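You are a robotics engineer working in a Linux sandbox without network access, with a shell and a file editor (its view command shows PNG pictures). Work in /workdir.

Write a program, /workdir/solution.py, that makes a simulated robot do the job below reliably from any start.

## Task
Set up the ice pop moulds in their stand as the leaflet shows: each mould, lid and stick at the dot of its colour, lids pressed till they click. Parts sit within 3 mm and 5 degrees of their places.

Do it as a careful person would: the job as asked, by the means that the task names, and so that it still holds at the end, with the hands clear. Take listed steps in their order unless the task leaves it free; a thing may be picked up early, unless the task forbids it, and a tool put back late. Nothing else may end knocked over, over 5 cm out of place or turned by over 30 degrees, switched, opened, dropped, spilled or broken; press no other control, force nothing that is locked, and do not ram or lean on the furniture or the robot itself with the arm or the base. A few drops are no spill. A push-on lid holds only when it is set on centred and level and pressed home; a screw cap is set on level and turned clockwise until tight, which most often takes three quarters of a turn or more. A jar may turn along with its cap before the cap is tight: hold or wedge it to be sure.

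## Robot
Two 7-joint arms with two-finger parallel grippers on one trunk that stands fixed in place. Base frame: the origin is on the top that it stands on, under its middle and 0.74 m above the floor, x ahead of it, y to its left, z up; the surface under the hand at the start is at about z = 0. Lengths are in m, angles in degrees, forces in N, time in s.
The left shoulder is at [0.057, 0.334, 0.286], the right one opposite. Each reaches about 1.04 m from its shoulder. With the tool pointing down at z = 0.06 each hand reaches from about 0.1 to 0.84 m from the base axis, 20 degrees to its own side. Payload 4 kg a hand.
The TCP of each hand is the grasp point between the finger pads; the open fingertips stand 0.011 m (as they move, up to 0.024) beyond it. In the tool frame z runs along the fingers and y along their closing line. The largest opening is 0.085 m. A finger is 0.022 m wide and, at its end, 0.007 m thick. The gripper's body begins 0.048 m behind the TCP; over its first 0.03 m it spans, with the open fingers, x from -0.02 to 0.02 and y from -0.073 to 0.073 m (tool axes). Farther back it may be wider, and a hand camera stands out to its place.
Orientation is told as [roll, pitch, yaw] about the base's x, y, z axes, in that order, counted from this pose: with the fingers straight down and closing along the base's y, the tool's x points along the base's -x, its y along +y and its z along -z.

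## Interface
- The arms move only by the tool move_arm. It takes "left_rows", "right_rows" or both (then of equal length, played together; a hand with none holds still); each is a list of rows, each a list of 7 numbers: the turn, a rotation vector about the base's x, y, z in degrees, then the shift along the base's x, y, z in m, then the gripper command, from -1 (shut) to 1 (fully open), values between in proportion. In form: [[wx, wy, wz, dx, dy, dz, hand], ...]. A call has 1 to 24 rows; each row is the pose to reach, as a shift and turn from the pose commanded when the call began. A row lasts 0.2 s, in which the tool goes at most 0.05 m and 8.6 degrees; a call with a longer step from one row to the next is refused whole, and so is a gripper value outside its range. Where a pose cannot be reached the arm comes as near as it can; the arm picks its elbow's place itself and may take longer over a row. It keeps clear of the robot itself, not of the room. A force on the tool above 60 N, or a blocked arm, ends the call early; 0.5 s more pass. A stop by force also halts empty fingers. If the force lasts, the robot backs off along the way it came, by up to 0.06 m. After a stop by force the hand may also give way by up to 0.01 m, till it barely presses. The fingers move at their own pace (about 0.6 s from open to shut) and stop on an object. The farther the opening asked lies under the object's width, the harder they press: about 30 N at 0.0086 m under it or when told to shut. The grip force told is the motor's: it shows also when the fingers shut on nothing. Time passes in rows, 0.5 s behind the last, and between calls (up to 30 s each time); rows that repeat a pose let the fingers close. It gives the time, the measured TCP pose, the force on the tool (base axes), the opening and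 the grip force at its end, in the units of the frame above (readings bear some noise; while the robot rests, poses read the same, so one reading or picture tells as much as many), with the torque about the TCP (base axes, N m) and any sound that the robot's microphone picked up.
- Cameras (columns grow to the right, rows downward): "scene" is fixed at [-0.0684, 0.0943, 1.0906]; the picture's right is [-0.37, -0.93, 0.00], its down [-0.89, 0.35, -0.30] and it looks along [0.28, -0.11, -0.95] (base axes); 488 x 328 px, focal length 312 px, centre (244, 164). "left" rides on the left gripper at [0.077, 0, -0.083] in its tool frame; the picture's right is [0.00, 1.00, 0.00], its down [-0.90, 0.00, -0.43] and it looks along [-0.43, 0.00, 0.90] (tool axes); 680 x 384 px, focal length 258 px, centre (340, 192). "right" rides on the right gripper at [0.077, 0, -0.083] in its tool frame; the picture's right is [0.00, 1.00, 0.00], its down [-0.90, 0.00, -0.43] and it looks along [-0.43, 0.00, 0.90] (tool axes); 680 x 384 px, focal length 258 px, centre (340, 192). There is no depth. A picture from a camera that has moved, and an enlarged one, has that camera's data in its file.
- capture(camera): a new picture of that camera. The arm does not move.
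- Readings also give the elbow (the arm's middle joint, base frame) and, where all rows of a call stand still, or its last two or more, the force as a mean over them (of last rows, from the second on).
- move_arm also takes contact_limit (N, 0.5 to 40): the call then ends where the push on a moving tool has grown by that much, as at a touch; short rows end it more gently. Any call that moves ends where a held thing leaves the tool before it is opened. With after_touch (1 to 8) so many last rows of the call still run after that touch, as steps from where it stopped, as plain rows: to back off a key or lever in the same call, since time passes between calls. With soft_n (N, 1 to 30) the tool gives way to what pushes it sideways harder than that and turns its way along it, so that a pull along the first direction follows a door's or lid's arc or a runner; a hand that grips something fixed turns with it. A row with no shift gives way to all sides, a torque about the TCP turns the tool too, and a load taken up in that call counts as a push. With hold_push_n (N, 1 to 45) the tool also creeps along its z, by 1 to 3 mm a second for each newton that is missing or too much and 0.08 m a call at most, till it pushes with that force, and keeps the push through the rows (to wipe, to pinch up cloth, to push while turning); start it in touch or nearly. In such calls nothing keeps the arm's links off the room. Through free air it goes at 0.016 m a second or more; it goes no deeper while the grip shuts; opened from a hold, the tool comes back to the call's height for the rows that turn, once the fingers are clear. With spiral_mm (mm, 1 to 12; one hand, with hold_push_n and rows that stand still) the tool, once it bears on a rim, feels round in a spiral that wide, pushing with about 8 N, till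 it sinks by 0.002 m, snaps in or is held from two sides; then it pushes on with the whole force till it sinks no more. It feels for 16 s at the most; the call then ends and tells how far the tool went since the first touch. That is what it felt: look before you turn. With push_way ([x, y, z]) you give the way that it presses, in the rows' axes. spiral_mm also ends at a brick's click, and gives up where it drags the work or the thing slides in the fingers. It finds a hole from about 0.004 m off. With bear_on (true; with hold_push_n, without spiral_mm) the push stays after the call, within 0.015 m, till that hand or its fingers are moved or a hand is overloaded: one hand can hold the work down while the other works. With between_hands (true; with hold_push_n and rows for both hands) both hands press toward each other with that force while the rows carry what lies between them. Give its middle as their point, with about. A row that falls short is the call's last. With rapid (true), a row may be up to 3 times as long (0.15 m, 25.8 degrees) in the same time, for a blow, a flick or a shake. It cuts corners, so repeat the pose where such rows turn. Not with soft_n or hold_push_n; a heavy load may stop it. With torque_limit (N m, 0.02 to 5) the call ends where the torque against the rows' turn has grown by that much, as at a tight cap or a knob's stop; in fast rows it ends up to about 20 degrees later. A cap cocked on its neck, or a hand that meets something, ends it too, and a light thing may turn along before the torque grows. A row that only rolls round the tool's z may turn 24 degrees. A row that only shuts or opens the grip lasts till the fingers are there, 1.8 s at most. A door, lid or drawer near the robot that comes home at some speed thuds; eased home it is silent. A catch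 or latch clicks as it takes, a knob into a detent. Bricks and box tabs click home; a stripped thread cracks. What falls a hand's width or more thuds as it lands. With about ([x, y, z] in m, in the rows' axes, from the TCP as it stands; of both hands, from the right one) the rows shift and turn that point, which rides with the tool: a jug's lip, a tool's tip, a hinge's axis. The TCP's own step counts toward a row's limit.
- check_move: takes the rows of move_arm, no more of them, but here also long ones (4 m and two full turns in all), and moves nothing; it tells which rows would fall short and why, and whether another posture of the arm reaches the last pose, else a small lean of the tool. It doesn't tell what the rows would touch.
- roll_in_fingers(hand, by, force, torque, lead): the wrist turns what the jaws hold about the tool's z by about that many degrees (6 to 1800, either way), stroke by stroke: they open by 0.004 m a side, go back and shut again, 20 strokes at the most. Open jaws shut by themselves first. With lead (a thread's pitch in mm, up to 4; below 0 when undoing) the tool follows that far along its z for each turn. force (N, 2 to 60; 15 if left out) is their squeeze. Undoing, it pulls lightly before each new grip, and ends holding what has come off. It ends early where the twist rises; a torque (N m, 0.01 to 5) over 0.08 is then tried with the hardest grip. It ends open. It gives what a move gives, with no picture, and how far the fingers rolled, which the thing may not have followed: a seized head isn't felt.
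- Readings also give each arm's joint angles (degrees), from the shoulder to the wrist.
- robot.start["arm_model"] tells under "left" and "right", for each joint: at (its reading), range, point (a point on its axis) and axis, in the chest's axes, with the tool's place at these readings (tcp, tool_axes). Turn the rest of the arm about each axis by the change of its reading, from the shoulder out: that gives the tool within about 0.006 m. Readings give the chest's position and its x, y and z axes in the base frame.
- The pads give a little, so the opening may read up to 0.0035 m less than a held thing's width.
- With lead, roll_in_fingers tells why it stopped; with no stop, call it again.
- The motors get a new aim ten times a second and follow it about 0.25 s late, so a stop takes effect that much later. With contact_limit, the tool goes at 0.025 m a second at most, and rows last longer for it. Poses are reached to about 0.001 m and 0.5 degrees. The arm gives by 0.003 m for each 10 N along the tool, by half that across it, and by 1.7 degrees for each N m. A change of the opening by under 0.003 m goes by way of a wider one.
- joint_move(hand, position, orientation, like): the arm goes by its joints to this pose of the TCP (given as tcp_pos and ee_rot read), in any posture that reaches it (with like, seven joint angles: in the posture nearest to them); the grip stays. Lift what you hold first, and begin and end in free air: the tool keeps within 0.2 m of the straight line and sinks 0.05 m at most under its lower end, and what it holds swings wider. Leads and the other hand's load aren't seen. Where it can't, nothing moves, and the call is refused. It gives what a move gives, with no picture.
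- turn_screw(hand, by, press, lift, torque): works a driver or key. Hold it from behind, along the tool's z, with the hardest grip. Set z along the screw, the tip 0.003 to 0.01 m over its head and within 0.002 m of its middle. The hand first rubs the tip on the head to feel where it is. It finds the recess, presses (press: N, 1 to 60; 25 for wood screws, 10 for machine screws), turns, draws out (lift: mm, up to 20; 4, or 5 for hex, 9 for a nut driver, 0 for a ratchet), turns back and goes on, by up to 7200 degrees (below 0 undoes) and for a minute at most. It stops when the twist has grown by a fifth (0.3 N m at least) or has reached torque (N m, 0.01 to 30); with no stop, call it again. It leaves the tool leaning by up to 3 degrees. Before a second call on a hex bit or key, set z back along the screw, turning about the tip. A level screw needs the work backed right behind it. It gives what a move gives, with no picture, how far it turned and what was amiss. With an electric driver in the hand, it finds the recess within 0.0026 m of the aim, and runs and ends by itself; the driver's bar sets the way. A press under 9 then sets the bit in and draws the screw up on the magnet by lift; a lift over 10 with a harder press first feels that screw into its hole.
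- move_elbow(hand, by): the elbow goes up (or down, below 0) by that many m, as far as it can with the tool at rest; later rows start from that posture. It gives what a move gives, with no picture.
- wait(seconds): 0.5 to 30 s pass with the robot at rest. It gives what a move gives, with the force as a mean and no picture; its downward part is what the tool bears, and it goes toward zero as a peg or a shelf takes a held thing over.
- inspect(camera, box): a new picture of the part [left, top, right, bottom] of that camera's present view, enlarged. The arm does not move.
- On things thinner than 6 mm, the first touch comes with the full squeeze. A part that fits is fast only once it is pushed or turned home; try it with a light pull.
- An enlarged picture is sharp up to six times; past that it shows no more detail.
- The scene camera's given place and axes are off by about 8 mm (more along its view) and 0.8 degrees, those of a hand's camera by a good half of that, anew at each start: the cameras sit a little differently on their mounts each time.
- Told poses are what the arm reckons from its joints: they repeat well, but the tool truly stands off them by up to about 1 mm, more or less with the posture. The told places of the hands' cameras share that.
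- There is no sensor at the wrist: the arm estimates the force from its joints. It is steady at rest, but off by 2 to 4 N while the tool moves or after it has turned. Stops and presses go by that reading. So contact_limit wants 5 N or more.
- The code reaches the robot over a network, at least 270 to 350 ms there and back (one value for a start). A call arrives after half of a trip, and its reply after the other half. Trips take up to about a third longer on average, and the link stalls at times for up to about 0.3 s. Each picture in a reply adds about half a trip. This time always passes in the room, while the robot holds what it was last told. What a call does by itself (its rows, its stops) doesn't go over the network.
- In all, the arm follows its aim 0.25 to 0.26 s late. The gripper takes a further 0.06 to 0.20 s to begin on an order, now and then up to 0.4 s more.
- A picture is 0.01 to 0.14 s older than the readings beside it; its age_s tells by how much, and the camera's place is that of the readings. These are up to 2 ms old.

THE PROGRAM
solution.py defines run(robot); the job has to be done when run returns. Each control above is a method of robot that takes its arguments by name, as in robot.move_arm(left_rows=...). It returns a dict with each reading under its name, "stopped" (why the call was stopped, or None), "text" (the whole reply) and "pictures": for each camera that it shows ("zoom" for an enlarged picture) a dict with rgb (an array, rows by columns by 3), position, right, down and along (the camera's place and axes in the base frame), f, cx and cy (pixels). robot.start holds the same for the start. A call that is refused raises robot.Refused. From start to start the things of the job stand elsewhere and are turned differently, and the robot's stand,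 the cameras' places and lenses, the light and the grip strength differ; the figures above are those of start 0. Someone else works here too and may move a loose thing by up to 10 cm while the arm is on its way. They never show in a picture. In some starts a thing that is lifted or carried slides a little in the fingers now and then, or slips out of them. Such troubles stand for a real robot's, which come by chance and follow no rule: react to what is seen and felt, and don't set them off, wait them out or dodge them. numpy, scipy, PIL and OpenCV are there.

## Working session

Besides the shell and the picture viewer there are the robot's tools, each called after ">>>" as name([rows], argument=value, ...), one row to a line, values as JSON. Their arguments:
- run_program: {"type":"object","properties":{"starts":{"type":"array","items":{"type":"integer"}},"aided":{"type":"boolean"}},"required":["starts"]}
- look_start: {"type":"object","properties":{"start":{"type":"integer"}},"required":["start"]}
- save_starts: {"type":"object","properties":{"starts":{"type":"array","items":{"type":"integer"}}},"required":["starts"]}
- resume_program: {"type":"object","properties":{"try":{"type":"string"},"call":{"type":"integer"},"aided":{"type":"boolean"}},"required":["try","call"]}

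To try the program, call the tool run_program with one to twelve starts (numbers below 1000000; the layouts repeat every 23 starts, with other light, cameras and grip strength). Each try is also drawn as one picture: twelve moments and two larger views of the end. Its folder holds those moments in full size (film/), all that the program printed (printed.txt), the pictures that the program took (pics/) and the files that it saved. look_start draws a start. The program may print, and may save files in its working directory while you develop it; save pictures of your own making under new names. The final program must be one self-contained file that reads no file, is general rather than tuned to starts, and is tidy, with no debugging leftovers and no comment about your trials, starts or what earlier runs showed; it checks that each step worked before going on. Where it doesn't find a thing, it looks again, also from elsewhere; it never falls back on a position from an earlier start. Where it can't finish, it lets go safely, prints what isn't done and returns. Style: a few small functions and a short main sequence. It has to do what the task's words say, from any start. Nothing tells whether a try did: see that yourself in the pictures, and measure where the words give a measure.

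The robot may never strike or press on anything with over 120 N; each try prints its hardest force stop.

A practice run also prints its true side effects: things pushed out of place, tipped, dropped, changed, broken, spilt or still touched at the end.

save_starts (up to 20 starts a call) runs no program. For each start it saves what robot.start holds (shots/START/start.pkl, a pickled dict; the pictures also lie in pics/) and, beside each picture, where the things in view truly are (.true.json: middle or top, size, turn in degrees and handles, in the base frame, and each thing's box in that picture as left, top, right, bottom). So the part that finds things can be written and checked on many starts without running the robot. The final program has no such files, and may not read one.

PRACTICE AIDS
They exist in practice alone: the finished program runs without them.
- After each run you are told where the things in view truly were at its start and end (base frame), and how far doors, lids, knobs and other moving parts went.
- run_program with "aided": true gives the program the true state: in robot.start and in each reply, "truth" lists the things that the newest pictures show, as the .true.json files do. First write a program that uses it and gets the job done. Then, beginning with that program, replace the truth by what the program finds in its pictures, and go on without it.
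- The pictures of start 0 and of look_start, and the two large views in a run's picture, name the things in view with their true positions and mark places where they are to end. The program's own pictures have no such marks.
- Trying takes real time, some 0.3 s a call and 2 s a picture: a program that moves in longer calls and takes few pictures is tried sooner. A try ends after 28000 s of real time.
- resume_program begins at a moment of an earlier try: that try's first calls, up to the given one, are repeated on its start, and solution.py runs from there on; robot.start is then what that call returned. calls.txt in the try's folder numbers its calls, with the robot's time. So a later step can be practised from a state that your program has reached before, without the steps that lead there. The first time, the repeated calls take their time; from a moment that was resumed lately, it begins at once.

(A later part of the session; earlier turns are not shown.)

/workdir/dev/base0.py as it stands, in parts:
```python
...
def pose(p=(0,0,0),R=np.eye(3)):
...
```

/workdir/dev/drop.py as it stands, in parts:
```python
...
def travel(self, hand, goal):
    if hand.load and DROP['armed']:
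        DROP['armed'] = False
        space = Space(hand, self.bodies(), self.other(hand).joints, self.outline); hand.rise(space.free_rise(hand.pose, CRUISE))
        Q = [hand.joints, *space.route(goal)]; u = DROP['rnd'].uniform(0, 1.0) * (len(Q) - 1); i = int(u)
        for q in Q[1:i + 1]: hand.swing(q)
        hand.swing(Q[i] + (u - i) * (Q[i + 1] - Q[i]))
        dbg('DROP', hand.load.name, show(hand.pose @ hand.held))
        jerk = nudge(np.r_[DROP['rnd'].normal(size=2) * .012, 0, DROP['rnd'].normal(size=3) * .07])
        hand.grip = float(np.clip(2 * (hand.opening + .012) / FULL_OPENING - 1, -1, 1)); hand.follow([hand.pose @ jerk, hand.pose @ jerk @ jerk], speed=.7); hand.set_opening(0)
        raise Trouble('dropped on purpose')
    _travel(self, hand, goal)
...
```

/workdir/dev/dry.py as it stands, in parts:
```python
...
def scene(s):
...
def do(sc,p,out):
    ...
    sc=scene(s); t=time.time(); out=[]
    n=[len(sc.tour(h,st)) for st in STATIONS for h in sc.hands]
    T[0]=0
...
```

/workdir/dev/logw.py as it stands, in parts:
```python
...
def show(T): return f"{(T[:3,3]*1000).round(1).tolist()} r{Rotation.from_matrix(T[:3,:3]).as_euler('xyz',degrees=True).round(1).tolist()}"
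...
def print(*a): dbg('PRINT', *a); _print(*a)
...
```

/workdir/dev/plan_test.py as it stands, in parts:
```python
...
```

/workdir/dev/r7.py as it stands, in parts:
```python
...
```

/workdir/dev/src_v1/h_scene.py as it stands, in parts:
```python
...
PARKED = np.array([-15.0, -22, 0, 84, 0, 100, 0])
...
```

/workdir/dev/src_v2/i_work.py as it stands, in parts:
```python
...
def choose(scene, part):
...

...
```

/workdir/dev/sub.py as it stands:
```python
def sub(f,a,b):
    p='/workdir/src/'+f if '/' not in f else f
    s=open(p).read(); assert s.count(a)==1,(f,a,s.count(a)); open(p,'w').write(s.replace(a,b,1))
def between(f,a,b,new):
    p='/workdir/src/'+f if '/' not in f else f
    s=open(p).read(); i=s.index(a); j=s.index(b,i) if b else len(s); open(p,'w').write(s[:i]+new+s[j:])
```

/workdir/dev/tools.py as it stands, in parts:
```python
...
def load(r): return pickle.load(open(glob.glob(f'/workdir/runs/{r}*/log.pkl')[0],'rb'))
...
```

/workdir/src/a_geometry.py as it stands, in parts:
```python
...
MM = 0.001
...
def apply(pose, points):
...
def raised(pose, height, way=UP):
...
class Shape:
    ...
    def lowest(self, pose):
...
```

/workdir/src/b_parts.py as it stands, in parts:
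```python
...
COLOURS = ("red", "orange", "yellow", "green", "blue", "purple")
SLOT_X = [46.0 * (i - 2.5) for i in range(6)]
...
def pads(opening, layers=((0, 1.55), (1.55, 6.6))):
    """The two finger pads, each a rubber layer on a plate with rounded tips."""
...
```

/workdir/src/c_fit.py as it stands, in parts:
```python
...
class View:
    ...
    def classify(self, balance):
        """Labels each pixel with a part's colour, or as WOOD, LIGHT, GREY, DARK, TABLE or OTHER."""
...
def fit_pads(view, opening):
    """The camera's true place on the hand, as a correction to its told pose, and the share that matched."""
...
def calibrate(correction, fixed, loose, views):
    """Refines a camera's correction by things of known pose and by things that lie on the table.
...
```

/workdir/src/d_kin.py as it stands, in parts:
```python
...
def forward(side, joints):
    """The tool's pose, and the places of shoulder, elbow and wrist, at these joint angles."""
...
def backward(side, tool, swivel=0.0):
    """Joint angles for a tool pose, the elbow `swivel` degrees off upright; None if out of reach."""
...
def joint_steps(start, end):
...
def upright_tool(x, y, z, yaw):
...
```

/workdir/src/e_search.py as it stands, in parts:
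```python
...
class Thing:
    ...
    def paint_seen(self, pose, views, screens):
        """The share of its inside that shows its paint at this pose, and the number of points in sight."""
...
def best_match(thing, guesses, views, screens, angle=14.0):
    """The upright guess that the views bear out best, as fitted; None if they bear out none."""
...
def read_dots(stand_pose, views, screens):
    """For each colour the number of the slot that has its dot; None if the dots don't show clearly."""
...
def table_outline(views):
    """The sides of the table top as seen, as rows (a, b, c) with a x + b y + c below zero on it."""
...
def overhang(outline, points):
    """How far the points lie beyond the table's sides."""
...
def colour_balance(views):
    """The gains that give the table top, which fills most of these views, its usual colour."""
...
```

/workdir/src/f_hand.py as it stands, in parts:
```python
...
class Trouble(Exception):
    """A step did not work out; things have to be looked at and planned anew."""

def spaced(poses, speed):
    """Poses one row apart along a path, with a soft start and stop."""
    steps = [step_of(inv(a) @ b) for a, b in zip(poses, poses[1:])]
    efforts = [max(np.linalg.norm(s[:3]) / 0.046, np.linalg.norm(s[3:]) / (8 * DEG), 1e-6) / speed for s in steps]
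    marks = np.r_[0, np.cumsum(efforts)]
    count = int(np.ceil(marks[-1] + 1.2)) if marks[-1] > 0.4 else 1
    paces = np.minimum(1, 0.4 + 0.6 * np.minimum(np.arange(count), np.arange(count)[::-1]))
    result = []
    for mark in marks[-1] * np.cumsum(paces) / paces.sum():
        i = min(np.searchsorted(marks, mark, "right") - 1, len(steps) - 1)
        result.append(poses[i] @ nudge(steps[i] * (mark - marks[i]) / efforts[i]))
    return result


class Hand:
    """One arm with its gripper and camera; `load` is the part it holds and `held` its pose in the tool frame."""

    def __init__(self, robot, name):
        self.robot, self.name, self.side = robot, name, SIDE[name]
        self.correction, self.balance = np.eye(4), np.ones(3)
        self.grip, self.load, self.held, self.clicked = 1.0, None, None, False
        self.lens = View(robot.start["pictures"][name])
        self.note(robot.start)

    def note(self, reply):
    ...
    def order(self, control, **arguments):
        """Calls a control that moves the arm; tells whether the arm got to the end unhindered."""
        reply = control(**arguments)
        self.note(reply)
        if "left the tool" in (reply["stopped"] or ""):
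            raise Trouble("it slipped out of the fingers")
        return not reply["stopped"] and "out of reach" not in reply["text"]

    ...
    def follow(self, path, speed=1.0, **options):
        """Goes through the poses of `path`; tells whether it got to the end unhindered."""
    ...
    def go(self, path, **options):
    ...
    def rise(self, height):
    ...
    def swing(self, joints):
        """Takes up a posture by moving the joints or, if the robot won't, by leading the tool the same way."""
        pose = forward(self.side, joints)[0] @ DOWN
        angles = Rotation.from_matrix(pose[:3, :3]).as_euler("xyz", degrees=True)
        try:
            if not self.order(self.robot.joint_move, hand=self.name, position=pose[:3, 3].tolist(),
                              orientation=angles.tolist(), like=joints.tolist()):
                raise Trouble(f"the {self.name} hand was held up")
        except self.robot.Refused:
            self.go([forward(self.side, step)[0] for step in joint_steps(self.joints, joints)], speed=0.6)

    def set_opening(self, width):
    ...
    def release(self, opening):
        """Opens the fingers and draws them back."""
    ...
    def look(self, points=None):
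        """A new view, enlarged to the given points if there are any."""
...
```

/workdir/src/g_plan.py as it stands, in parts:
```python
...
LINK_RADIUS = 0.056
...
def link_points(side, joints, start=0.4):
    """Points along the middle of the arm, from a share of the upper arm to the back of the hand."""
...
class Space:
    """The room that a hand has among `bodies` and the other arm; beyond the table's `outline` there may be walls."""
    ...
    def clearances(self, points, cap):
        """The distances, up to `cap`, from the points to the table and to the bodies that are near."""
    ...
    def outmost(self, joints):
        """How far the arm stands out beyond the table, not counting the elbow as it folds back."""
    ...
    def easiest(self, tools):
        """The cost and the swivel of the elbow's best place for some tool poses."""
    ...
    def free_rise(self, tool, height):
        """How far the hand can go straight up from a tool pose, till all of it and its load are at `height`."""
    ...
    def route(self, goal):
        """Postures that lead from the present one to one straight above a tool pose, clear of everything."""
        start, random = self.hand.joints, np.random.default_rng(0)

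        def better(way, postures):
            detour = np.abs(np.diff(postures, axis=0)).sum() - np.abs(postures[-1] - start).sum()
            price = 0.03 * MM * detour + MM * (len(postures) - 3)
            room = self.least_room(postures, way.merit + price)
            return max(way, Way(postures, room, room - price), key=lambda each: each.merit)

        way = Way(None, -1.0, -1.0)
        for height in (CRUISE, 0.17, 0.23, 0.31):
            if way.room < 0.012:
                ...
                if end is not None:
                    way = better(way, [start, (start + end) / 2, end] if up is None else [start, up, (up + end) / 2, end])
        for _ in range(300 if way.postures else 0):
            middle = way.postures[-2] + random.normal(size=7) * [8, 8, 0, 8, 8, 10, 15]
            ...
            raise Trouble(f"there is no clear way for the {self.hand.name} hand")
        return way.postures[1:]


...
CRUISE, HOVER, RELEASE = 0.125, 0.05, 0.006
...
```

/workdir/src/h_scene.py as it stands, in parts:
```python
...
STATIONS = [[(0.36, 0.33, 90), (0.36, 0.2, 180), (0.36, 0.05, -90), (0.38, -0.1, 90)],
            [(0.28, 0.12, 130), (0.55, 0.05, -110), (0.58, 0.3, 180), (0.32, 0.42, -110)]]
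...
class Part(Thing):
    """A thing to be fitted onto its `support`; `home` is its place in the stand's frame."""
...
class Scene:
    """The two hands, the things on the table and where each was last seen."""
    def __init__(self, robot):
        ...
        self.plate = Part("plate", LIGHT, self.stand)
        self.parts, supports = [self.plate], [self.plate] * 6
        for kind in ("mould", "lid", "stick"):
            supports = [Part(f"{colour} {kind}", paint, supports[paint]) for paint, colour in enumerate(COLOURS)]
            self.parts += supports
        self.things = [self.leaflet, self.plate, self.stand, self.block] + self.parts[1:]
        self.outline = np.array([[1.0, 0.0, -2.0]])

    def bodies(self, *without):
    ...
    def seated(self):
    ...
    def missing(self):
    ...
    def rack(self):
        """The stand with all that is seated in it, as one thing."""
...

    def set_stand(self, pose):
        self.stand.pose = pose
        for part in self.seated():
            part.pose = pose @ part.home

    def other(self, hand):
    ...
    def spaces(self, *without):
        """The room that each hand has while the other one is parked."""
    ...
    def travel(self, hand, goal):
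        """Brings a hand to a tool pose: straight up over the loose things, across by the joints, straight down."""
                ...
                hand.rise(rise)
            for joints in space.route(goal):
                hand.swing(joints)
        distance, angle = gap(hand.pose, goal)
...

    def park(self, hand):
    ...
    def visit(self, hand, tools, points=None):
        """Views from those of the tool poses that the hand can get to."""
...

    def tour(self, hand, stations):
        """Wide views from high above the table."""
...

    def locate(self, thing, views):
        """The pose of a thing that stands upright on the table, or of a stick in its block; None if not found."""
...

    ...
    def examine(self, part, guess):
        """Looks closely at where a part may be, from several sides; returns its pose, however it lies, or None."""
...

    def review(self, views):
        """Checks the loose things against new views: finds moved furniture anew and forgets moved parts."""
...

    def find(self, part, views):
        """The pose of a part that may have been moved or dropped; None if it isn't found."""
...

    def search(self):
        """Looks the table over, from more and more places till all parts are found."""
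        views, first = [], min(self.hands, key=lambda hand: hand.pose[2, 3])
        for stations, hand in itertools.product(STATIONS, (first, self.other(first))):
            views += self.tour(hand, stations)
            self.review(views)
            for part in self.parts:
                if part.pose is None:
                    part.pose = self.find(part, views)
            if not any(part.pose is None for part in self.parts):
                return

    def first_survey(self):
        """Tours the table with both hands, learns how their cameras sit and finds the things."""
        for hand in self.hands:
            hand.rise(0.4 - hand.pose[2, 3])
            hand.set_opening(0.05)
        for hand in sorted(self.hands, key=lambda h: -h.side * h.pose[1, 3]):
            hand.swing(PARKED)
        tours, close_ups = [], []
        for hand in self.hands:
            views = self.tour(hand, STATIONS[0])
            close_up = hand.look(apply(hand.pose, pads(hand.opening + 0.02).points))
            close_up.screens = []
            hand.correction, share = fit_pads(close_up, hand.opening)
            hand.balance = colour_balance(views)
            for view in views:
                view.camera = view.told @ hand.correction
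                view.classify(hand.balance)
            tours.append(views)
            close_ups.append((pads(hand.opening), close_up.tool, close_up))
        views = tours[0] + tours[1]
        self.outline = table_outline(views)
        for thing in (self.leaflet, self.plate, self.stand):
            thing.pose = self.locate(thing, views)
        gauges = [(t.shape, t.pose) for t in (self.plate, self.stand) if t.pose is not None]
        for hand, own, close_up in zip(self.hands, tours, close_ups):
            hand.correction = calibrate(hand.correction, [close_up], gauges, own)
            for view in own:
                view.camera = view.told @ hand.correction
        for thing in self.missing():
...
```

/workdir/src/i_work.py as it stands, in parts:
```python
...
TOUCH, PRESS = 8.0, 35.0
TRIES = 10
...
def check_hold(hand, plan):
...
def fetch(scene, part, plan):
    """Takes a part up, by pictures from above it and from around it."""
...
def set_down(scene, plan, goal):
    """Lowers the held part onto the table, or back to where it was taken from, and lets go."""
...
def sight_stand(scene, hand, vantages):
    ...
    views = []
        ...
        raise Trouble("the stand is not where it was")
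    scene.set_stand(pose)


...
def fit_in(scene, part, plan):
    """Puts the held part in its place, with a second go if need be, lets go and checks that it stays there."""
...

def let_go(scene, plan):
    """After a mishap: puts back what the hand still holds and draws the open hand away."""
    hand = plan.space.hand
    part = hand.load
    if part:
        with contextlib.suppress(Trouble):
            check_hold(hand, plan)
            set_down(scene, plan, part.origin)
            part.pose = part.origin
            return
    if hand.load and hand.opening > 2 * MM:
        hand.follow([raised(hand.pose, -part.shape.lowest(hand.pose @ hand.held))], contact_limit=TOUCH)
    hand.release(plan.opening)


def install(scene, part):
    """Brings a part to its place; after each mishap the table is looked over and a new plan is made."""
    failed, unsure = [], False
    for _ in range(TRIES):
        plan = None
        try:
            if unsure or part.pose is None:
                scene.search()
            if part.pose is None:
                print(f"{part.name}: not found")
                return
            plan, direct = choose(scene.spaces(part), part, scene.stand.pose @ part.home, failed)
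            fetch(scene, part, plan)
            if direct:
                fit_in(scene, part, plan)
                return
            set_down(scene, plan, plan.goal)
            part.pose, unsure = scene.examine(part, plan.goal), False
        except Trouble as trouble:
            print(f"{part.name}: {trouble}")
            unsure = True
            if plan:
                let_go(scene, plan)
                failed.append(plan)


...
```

```bash
cd /workdir/dev; cat > x3.py <<'E'
from dry import *
sc=scene(16)
for h in sc.hands: print(h.name)
_route=Space.route
def route(self,goal):
    try: return _route(self,goal)
    except Trouble:
        print('start',self.hand.joints.round(),show(self.hand.pose),'goal',show(goal),'load',self.hand.load and self.hand.load.name)
        for height in (CRUISE,.17,.23,.31):
            first,last=(raised(t,self.free_rise(t,height)) for t in (self.hand.pose,goal))
            print(height,show(first),show(last),self.easiest([first]),self.easiest([goal,last]))
            end=backward(self.side,last,self.easiest([goal,last])[1]); print('  end',None if end is None else end.round())
            if end is not None:
                for q in joint_steps(self.hand.joints,end)[::3]:
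                    skin=apply(forward(self.side,q)[0],self.hand.skin())
                    print('    ',q.round(),skin[:,2].min().round(3),self.outmost(q).round(3),min(self.clearances(skin,.02)).round(3),(min(self.clearances(link_points(self.side,q),LINK_RADIUS+.02))-LINK_RADIUS).round(3))
        raise
Space.route=route
out=[]
for p in sc.parts:
    if p.pose is not None:
        try: do(sc,p,out)
        except Trouble as e:
            print(p.name,e); break
    p.seated=True; p.pose=sc.stand.pose@p.home
E
python3 x3.py
```

```text
left
right
start [112.  16.  -0. 134.   2.  65.   2.] [  34.74 -237.32  162.28] rot [180.  35. 116.] goal [ 257.12 -187.48  167.28] rot [180.  35.  89.] load red lid
0.125 [  34.74 -237.32  162.28] rot [180.  35. 116.] [ 257.12 -187.48  167.28] rot [180.  35.  89.] (np.float64(1.718508618320735), 0) (np.float64(0.02708016891804913), 0)
  end [ 58.  25.   0. 116.  18.  71.  20.]
     [108.  17.  -0. 133.   4.  65.   3.] 0.125 -0.116 0.019 -0.008
     [ 97.  19.  -0. 129.   7.  66.   7.] 0.125 -0.168 0.02 -0.04
     [ 85.  21.  -0. 125.  10.  68.  11.] 0.125 -0.217 0.02 0.01
     [ 73.  23.  -0. 121.  14.  69.  15.] 0.127 -0.25 0.02 0.02
     [ 62.  25.   0. 117.  17.  70.  19.] 0.129 -0.287 0.02 0.02
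0.17 [  34.74 -237.32  207.28] rot [180.  35. 116.] [ 257.12 -187.48  207.28] rot [180.  35.  89.] (np.float64(1.5355970999385522), -25) (np.float64(0.022836693983754746), 0)
  end [ 58.  21.  -0. 113.  18.  78.  22.]
     [108.  17.  -0. 133.   3.  65.   4.] 0.127 -0.116 0.019 -0.008
     [ 97.  18.  -0. 128.   7.  68.   8.] 0.134 -0.168 0.02 -0.041
     [ 85.  19.  -0. 124.  10.  71.  12.] 0.142 -0.215 0.02 0.01
     [ 73.  20.  -0. 119.  13.  74.  17.] 0.153 -0.244 0.02 0.02
     [ 62.  21.  -0. 114.  17.  77.  21.] 0.165 -0.274 0.02 0.02
0.23 [  34.74 -237.32  267.28] rot [180.  35. 116.] [ 257.12 -187.48  267.28] rot [180.  35.  89.] (np.float64(1.53305681956537), -25) (np.float64(0.025805784991676323), 0)
  end [ 58.  16.   0. 107.  17.  88.  26.]
     [108.  16.  -0. 132.   3.  66.   4.] 0.13 -0.115 0.02 -0.009
     [ 97.  16.  -0. 126.   7.  71.   9.] 0.147 -0.168 0.02 -0.043
     [ 85.  16.  -0. 121.  10.  76.  14.] 0.167 -0.214 0.02 0.01
     [ 73.  16.  -0. 115.  13.  82.  19.] 0.192 -0.236 0.02 0.02
     [ 62.  16.  -0. 109.  16.  87.  24.] 0.22 -0.257 0.02 0.02
0.31 [  34.74 -237.32  347.28] rot [180.  35. 116.] [ 257.12 -187.48  347.28] rot [180.  35.  89.] (np.float64(1.698028813504621), 25) (np.float64(0.030968247847865553), 0)
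  end [ 58.  11.  -0.  97.  18. 102.  30.]
     [108.  16.  -0. 132.   3.  67.   4.] 0.133 -0.115 0.02 -0.011
     [ 97.  15.  -0. 124.   7.  75.  10.] 0.163 -0.167 0.016 -0.049
     [ 85.  13.  -0. 116.  10.  83.  16.] 0.2 -0.212 0.02 0.01
     [ 73.  12.  -0. 108.  13.  92.  22.] 0.244 -0.23 0.02 0.02
     [ 62.  11.  -0. 100.  17. 100.  28.] 0.293 -0.242 0.02 0.02
red lid there is no clear way for the right hand
```

```bash
cd /workdir/dev; python3 nv.py 016_start16 0 2000 '====' | head -20; cat > /tmp/e.py <<'E'
from sub import *
sub('g_plan.py','''                    way = better(way, [start, (start + end) / 2, end] if up is None else [start, up, (up + end) / 2, end])
''','''                    for lead in [[start] if up is None else [start, up]] + [back] * (height > 0.2):
                        way = better(way, [*lead, (lead[-1] + end) / 2, end])
''')
sub('g_plan.py','''        start, random = self.hand.joints, np.random.default_rng(0)
''','''        start, random = self.hand.joints, np.random.default_rng(0)
        back = [start, *self.hand.trail[-2::-1]]
''')
sub('g_plan.py','''        return way.postures[1:]
''','''        return way.postures
''')
sub('h_scene.py','''            for joints in space.route(goal):
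''','''            hand.trail = space.route(goal)
            for joints in hand.trail[1:]:
''')
sub('f_hand.py','''        self.grip, self.load, self.held, self.clicked = 1.0, None, None, False
''','''        self.grip, self.load, self.held, self.clicked, self.trail = 1.0, None, None, False, []
''')
sub('f_hand.py','''    """One arm with its gripper and camera; `load` is the part it holds and `held` its pose in the tool frame."""
''','''    """One arm with its gripper and camera.

    `load` is the part that it holds, `held` that part's pose in the tool frame, `trail` the postures of its last route.
    """
''')
sub('/workdir/dev/drop.py','Q = [hand.joints, *space.route(goal)]','Q = space.route(goal)')
E
python3 /tmp/e.py 2>&1 || (cp /tmp/e.py e_.py; python3 e_.py); python3 dry.py "[16]"
```

```text
[34 t96] choose ==== plate right w58 o72 lean0 cost0.8 at [404.9, -104.2, -1.6] r[-0.2, 0.1, 91.6]
[64 t159] choose ==== red mould right w50 o64 lean12 cost1.3 at [417.4, 149.0, -0.4] r[0.2, -0.3, 87.9]
[87 t207] choose ==== orange mould left w50 o64 lean24 cost2.2 at [103.1, 170.1, -0.7] r[-0.3, 0.5, -68.3]
[114 t257] choose ==== yellow mould right w50 o64 lean0 cost1.4 at [241.8, 338.2, -1.4] r[-0.6, -0.1, -170.7]
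[139 t312] choose ==== green mould right w50 o64 lean0 cost1.4 at [197.1, 185.4, -0.4] r[0.4, 0.3, -5.7]
[159 t352] choose ==== blue mould left w50 o64 lean0 cost0.9 at [289.8, 157.3, -0.3] r[0.2, 0.1, -3.1]
[184 t393] choose ==== purple mould left w29 o43 lean35 cost4.0 at [136.7, 251.4, -1.8] r[0.2, 0.1, 59.9]
[208 t428] choose ==== red lid right w24 o38 lean35 cost4.7 at [37.8, -244.6, -1.5] r[-0.0, -0.0, -64.1]
[238 t483] choose ==== orange lid right w14 o28 lean24 cost1.6 at [349.8, -446.4, -0.6] r[-0.2, 0.3, 145.7]
[266 t523] choose ==== yellow lid left w24 o38 lean12 cost2.7 at [187.5, -323.5, -0.4] r[-0.0, 0.1, 158.1]
[297 t578] choose ==== green lid right w14 o28 lean12 cost1.5 at [272.6, -414.2, -1.8] r[-0.1, -0.2, -67.7]
[323 t620] choose ==== blue lid right w14 o28 lean24 cost1.7 at [225.8, -472.3, -1.9] r[0.1, -0.0, -78.1]
[345 t654] choose ==== purple lid left w14 o28 lean0 cost0.9 at [257.5, -326.7, -1.6] r[0.3, 0.3, -44.0]
[381 t720] choose ==== red stick right w6 o20 lean0 cost0.6 at [419.5, -482.3, 3.8] r[0.2, 0.2, -97.1]
[406 t760] choose ==== orange stick right w6 o20 lean0 cost0.1 at [427.9, -408.5, 5.0] r[-0.2, 0.4, -96.7]
[427 t792] choose ==== yellow stick right w6 o20 lean0 cost0.1 at [415.6, -515.2, 4.0] r[0.0, -0.0, -97.1]
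[446 t825] choose ==== green stick right w6 o20 lean0 cost0.1 at [437.4, -335.0, 4.1] r[0.1, 0.7, -96.4]
[465 t856] choose ==== blue stick right w6 o20 lean0 cost0.1 at [423.6, -445.5, 4.6] r[-0.0, 0.3, -97.0]
[486 t891] choose ==== purple stick right w6 o20 lean0 cost0.2 at [432.5, -371.9, 4.4] r[-0.1, 0.5, -96.8]
Traceback (most recent call last):
  File "/tmp/e.py", line 1, in <module>
    from sub import *
ModuleNotFoundError: No module named 'sub'
16 [4, 4, 4, 4] 361 7.0 1 1 3 2 2 1 4 6 [red lid there is no clear way for the right hand] 2 0 0 0 0 0 0
```

```bash
cd /workdir/dev; rm -f e_.py; cat > x3.py <<'E'
from dry import *
sc=scene(16)
_route=Space.route
def route(self,goal):
    try: return _route(self,goal)
    except Trouble:
        print('start',self.hand.joints.round(),show(self.hand.pose),'goal',show(goal),'load',self.hand.load and self.hand.load.name)
        print(np.round(self.hand.trail))
        Q=[self.hand.joints,*self.hand.trail[-2::-1]]
        for a,b in zip(Q,Q[1:]):
                for q in joint_steps(a,b):
                    skin=apply(forward(self.side,q)[0],self.hand.skin())
                    print('    ',q.round(),skin[:,2].min().round(3),self.outmost(q).round(3),min(self.clearances(skin,.02)).round(3),(min(self.clearances(link_points(self.side,q),LINK_RADIUS+.02))-LINK_RADIUS).round(3))
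        raise
Space.route=route
out=[]
for p in sc.parts:
    if p.pose is not None:
        try: do(sc,p,out)
        except Trouble as e:
            print(p.name,e); break
    p.seated=True; p.pose=sc.stand.pose@p.home
E
python3 x3.py; python3 r7.py 016_start16 208 222
```

```text
start [112.  16.  -0. 134.   2.  65.   2.] [  34.74 -237.32  162.28] rot [180.  35. 116.] goal [ 257.12 -187.48  167.28] rot [180.  35.  89.] load red lid
[[-15. -20.   0.  60.   0.  90.  -0.]
 [-15. -20.  -0.  60.   0.  90.  -0.]
 [ 61. -34.   0.  94.  13.  67.  25.]
 [112.  -3.   0. 115.   2. 103.   4.]]
     [108.  12.  -0. 131.   3.  65.   4.] 0.132 -0.117 0.02 -0.006
     [104.   8.  -0. 128.   4.  65.   6.] 0.145 -0.135 0.009 -0.017
     [100.   5.  -0. 125.   5.  65.   7.] 0.165 -0.154 -0.008 -0.018
     [ 96.   1.  -0. 122.   6.  65.   9.] 0.19 -0.174 -0.015 -0.009
     [ 93.  -3.  -0. 119.   7.  66.  11.] 0.22 -0.193 -0.015 0.008
     [ 89.  -7.  -0. 116.   7.  66.  13.] 0.255 -0.204 -0.003 0.02
     [ 85. -11.  -0. 113.   8.  66.  14.] 0.294 -0.204 0.019 0.02
     [ 81. -15.  -0. 110.   9.  66.  16.] 0.336 -0.204 0.02 0.02
     [ 77. -19.  -0. 106.  10.  66.  18.] 0.382 -0.204 0.02 0.02
     [ 73. -23.   0. 103.  11.  67.  20.] 0.429 -0.204 0.02 0.02
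     [ 69. -27.   0. 100.  11.  67.  21.] 0.478 -0.204 0.02 0.02
     [ 65. -30.   0.  97.  12.  67.  23.] 0.528 -0.204 0.02 0.02
     [ 61. -34.   0.  94.  13.  67.  25.] 0.577 -0.204 0.02 0.02
     [ 57. -34.   0.  92.  12.  68.  24.] 0.584 -0.204 0.02 0.02
     [ 53. -33.   0.  91.  12.  69.  23.] 0.591 -0.204 0.02 0.02
     [ 50. -32.   0.  89.  11.  71.  21.] 0.597 -0.204 0.02 0.02
     [ 46. -31.   0.  87.  11.  72.  20.] 0.604 -0.204 0.02 0.02
     [ 42. -31.   0.  86.  10.  73.  19.] 0.61 -0.204 0.02 0.02
     [ 38. -30.   0.  84.   9.  74.  18.] 0.617 -0.204 0.02 0.02
     [ 34. -29.   0.  82.   9.  75.  16.] 0.623 -0.204 0.02 0.02
     [ 31. -29.   0.  80.   8.  76.  15.] 0.629 -0.204 0.02 0.02
     [ 27. -28.   0.  79.   7.  77.  14.] 0.635 -0.204 0.02 0.02
     [ 23. -27.   0.  77.   7.  79.  13.] 0.642 -0.204 0.02 0.02
     [ 19. -26.   0.  75.   6.  80.  11.] 0.648 -0.204 0.02 0.02
     [ 15. -26.   0.  74.   5.  81.  10.] 0.653 -0.204 0.02 0.02
     [ 12. -25.   0.  72.   5.  82.   9.] 0.659 -0.204 0.02 0.02
     [  8. -24.   0.  70.   4.  83.   8.] 0.665 -0.204 0.02 0.02
     [  4. -24.   0.  69.   3.  84.   6.] 0.671 -0.204 0.02 0.02
     [  0. -23.   0.  67.   3.  85.   5.] 0.676 -0.204 0.02 0.02
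     [ -4. -22.   0.  65.   2.  87.   4.] 0.682 -0.204 0.02 0.02
     [ -7. -21.  -0.  63.   1.  88.   3.] 0.687 -0.204 0.02 0.02
     [-11. -21.  -0.  62.   1.  89.   1.] 0.692 -0.204 0.02 0.02
     [-15. -20.  -0.  60.   0.  90.  -0.] 0.698 -0.204 0.02 0.02
     [-15. -20.   0.  60.   0.  90.  -0.] 0.698 -0.204 0.02 0.02
red lid there is no clear way for the right hand
209 join l 0 430.6 [0.4709, 0.193, 0.4225] el [0.1229, 0.323, 0.702] [11, 9, 0, 78, -10, 84, -13] sw 0 
210 join l 0 433.0 [0.3449, 0.4065, 0.7227] el [-0.0819, 0.299, 0.6809] [-14, -20, 0, 60, 0, 90, 0] sw 2 
211 move r 1 434.3 [0.3455, -0.4066, 0.7224] el [-0.08, -0.3, 0.6809] [-14, -20, 0, 60, 0, 90, 0] sw -2 
212 join r 0 435.8 [0.3455, -0.4066, 0.7224] el [-0.08, -0.3, 0.6809] [-14, -20, 0, 60, 0, 90, 0] sw -2 
213 join r 0 440.4 [0.2043, -0.0715, 0.6079] el [-0.0281, -0.548, 0.6351] [67, -34, 0, 96, 6, 63, 10] sw -1 
214 join r 0 443.4 [0.0342, -0.2386, 0.3333] el [0.0709, -0.3471, 0.7061] [106, -2, -6, 115, 2, 103, 4] sw 0 
215 move r 7 445.8 [0.0353, -0.2378, 0.0861] el [-0.0071, -0.1271, 0.648] [110, 31, -3, 139, 4, 46, -1] sw -1 
217 move r 3 449.1 [0.0339, -0.238, 0.0368] el [-0.033, -0.07, 0.603] [111, 41, -2, 139, 6, 35, -2] sw -1 
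219 move r 1 451.0 [0.0337, -0.2377, 0.0371] el [-0.033, -0.07, 0.6039] [111, 41, -2, 139, 6, 35, -2] sw -1 
220 move r 4 452.6 [0.0346, -0.2377, 0.0824] el [-0.0079, -0.1208, 0.6441] [110, 32, -4, 139, 5, 45, -2] sw -2 
221 move r 3 454.1 [0.0343, -0.237, 0.1628] el [0.029, -0.2139, 0.6891] [108, 17, -6, 134, 4, 65, 0] sw -2 
222 join r 0 461.9 [0.0344, -0.2383, 0.3468] el [0.071, -0.3501, 0.7058] [104, -3, -8, 113, 2, 105, 4] sw 1 
```

```bash
cd /workdir/dev; python3 - <<'E'
from sub import *
sub('g_plan.py','back = [start, *self.hand.trail[-2::-1]]','back = [start, *self.hand.trail[::-1]]')
E
python3 dry.py "[16, 8, 2]"
```

```text
16 [4, 4, 4, 4] 378 8.7 1 1 3 2 2 1 4 6 2 0 0 0 0 0 0
8 [4, 4, 4, 4] 391 9.5 1 1 2 1 2 2 1 9R38 1 4 0 0 0 0 0 0
2 [4, 4, 4, 4] 359 3.2 1 1 2 1 3 1 2 4 1 0 0 0 1 0 1
```

```bash
cd /workdir/dev; grep -n "trail" ../src/*.py; python3 - <<'E'
from sub import *
between('h_scene.py','    def tour(self, hand, stations):','    def locate(self',
'''    def stations(self, hand, places):
        """Tool poses high above the table, for wide views."""
        tools = [upright_tool(x, y * hand.side, 0.38, yaw * hand.side) for x, y, yaw in places]
        return [tool for tool in tools if overhang(self.outline, tool[:3, 3]) < -0.07]

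''')
between('h_scene.py','    def review(self, views):','    def find(self, part',
'''    def has_moved(self, thing, views):
        """Whether the views show a thing's place well, but not the thing in it."""
        whole, screens = thing, self.bodies(thing)
        if thing is self.stand:
            whole, screens = self.rack(), self.bodies(thing, *self.seated())
        in_sight = whole.paint_seen(thing.pose, views, screens)[1] > 150
        return in_sight and best_match(whole, [thing.pose], views, screens, 1.0) is None

    def review(self, views):
        """Checks the loose things against new views: finds moved furniture anew and forgets moved parts."""
        for thing in self.things:
            if thing in self.parts:
                if thing.pose is not None and not thing.seated and self.has_moved(thing, views):
                    thing.pose = None
            elif thing.pose is None or self.has_moved(thing, views):
                pose = self.locate(thing, views)
                if pose is not None:
                    self.place(thing, pose)

    def learn_slots(self, views):
        """Gives each part the slot that has the dot of its colour, if the views show the dots."""
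        if self.slots is None and self.stand.pose is not None:
            self.slots = read_dots(self.stand.pose, views, self.bodies(self.stand))
            for part in self.parts[1:] * (self.slots is not None):
                part.home[0, 3] = SLOT_X[self.slots[part.paints[0]]] * MM

''')
between('h_scene.py','    def search(self):',None,
'''    def search(self):
        """Looks the table over, from more and more places till everything is found."""
        views, first = [], min(self.hands, key=lambda hand: hand.pose[2, 3])
        for places, hand in itertools.product(STATIONS, (first, self.other(first))):
            views += self.visit(hand, self.stations(hand, places))
            self.review(views)
            self.learn_slots(views)
            for part in self.parts:
                if part.pose is None and self.slots is not None:
                    part.pose = self.find(part, views)
            if not self.missing():
                return

    def first_tour(self, hand):
        """A hand's views of the table and of its own pads, by which it learns how its camera sits and sees."""
        tools, fits = self.stations(hand, STATIONS[0]), []
        views = self.visit(hand, tools)
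        for tool in reversed(tools):
            self.travel(hand, tool)
            close_up = hand.look(apply(hand.pose, pads(hand.opening + 0.02).points))
            close_up.screens = []
            fits.append((*fit_pads(close_up, hand.opening), close_up))
            if fits[-1][1] > 0.75:
                break
        hand.correction, _, close_up = max(fits, key=lambda entry: entry[1])
        hand.balance = colour_balance(views)
        for view in views:
            view.camera = view.told @ hand.correction
            view.classify(hand.balance)
        return views, (pads(hand.opening), close_up.tool, close_up)

    def first_survey(self):
        """Tours the table with both hands, calibrates their cameras and finds the things."""
        for hand in self.hands:
            hand.rise(0.4 - hand.pose[2, 3])
            hand.set_opening(0.05)
        for hand in sorted(self.hands, key=lambda h: -h.side * h.pose[1, 3]):
            hand.swing(PARKED)
        tours, close_ups = zip(*[self.first_tour(hand) for hand in self.hands])
        views = tours[0] + tours[1]
        self.outline = table_outline(views)
        for thing in (self.leaflet, self.plate, self.stand):
            thing.pose = self.locate(thing, views)
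        gauges = [(t.shape, t.pose) for t in (self.plate, self.stand) if t.pose is not None]
        for hand, own, close_up in zip(self.hands, tours, close_ups):
            hand.correction = calibrate(hand.correction, [close_up], gauges, own)
            for view in own:
                view.camera = view.told @ hand.correction
        for thing in self.missing():
            thing.pose = self.locate(thing, views)
        self.learn_slots(views)
        if self.slots is None or any(thing not in self.parts for thing in self.missing()):
            self.search()
        if self.slots is None:
            raise Trouble("the stand and its dots are not found")
''')
sub('h_scene.py','''    def set_stand(self, pose):
        self.stand.pose = pose
        for part in self.seated():
            part.pose = pose @ part.home
''','''    def place(self, thing, pose):
        """Notes a thing's new pose; what is seated goes with the stand."""
        thing.pose = pose
        for part in self.seated():
            part.pose = self.stand.pose @ part.home
''')
sub('i_work.py','scene.set_stand(pose)','scene.place(scene.stand, pose)')
sub('h_scene.py','''        self.parts, supports = [self.plate], [self.plate] * 6
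        for kind in ("mould", "lid", "stick"):
            supports = [Part(f"{colour} {kind}", paint, supports[paint]) for paint, colour in enumerate(COLOURS)]
            self.parts += supports
''','''        self.stages, supports = [[self.plate]], [self.plate] * 6
        for kind in ("mould", "lid", "stick"):
            supports = [Part(f"{colour} {kind}", paint, supports[paint]) for paint, colour in enumerate(COLOURS)]
            self.stages.append(supports)
        self.parts = sum(self.stages, [])
''')
sub('h_scene.py','self.outline = np.array([[1.0, 0.0, -2.0]])','self.outline, self.slots = np.array([[1.0, 0.0, -2.0]]), None')
between('i_work.py','def let_go(scene, plan):',None,
'''def let_go(scene, plan):
    """After a mishap: puts back what the hand still holds, or else down, and draws the open hand away."""
    hand = plan.space.hand
    part = hand.load
    with contextlib.suppress(Trouble):
        if part:
            check_hold(hand, plan)
            set_down(scene, plan, part.origin)
            part.pose = part.origin
            return
    with contextlib.suppress(Trouble):
        if hand.load and hand.opening > 2 * MM:
            hand.follow([raised(hand.pose, -part.shape.lowest(hand.pose @ hand.held))], contact_limit=TOUCH)
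    with contextlib.suppress(Trouble):
        hand.release(plan.opening)


def install(scene, part):
    """Brings a part to its place; after each mishap the table is looked over and a new plan is made."""
    failed, unsure = [], False
    for _ in range(TRIES):
        plan = None
        try:
            if unsure or part.pose is None:
                scene.search()
            if part.pose is None:
                print(f"{part.name}: it is not to be seen")
                return
            plan, direct = choose(scene.spaces(part), part, scene.stand.pose @ part.home, failed)
            fetch(scene, part, plan)
            if direct:
                fit_in(scene, part, plan)
                return
            set_down(scene, plan, plan.goal)
            part.pose, unsure = scene.examine(part, plan.goal), False
        except Trouble as trouble:
            print(f"{part.name}: {trouble}")
            if plan is None and unsure:
                return
            unsure = True
            if plan:
                let_go(scene, plan)
                failed.append(plan)


def run(robot):
    scene = Scene(robot)
    try:
        scene.first_survey()
        for stage in scene.stages:
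            for part in stage + stage:
                if not part.seated and (part is scene.plate or part.support.seated):
                    install(scene, part)
        for hand in scene.hands:
            scene.park(hand)
    except (Trouble, robot.Refused) as trouble:
        print(f"Stopped: {trouble}")
    undone = [part.name for part in scene.parts if not part.seated]
    print("Not in place: " + ", ".join(undone) if undone else "All parts are in place.")
''')
sub('f_hand.py','''        reply = control(**arguments)
''','''        try:
            reply = control(**arguments)
        except self.robot.Refused as refusal:
            raise Refusal(f"the robot refuses: {refusal}") from refusal
''')
sub('f_hand.py','''        except self.robot.Refused:
            self.go(''','''        except Refusal:
            self.go(''')
sub('f_hand.py','''def spaced(''','''class Refusal(Trouble):
    """The robot would not make a move."""


def spaced(''')
sub('/workdir/dev/dry.py','n=[len(sc.tour(h,st)) for st in STATIONS for h in sc.hands]','n=[len(sc.visit(h,sc.stations(h,st))) for st in STATIONS for h in sc.hands]')
E
python3 dry.py "[3]"; cd ..; dev/build.sh dev/logw.py dev/drop.py
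```

```text
../src/f_hand.py:26:    `load` is the part that it holds, `held` that part's pose in the tool frame, `trail` the postures of its last route.
../src/f_hand.py:32:        self.grip, self.load, self.held, self.clicked, self.trail = 1.0, None, None, False, []
../src/g_plan.py:115:        back = [start, *self.hand.trail[::-1]]
../src/h_scene.py:76:            hand.trail = space.route(goal)
../src/h_scene.py:77:            for joints in hand.trail[1:]:
3 [4, 4, 4, 4] 352 8.6 1 1 2 2 3 [blue mould no hand can get at it] 3 2 2 1 1 1 1 1 1
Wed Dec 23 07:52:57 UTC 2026
```

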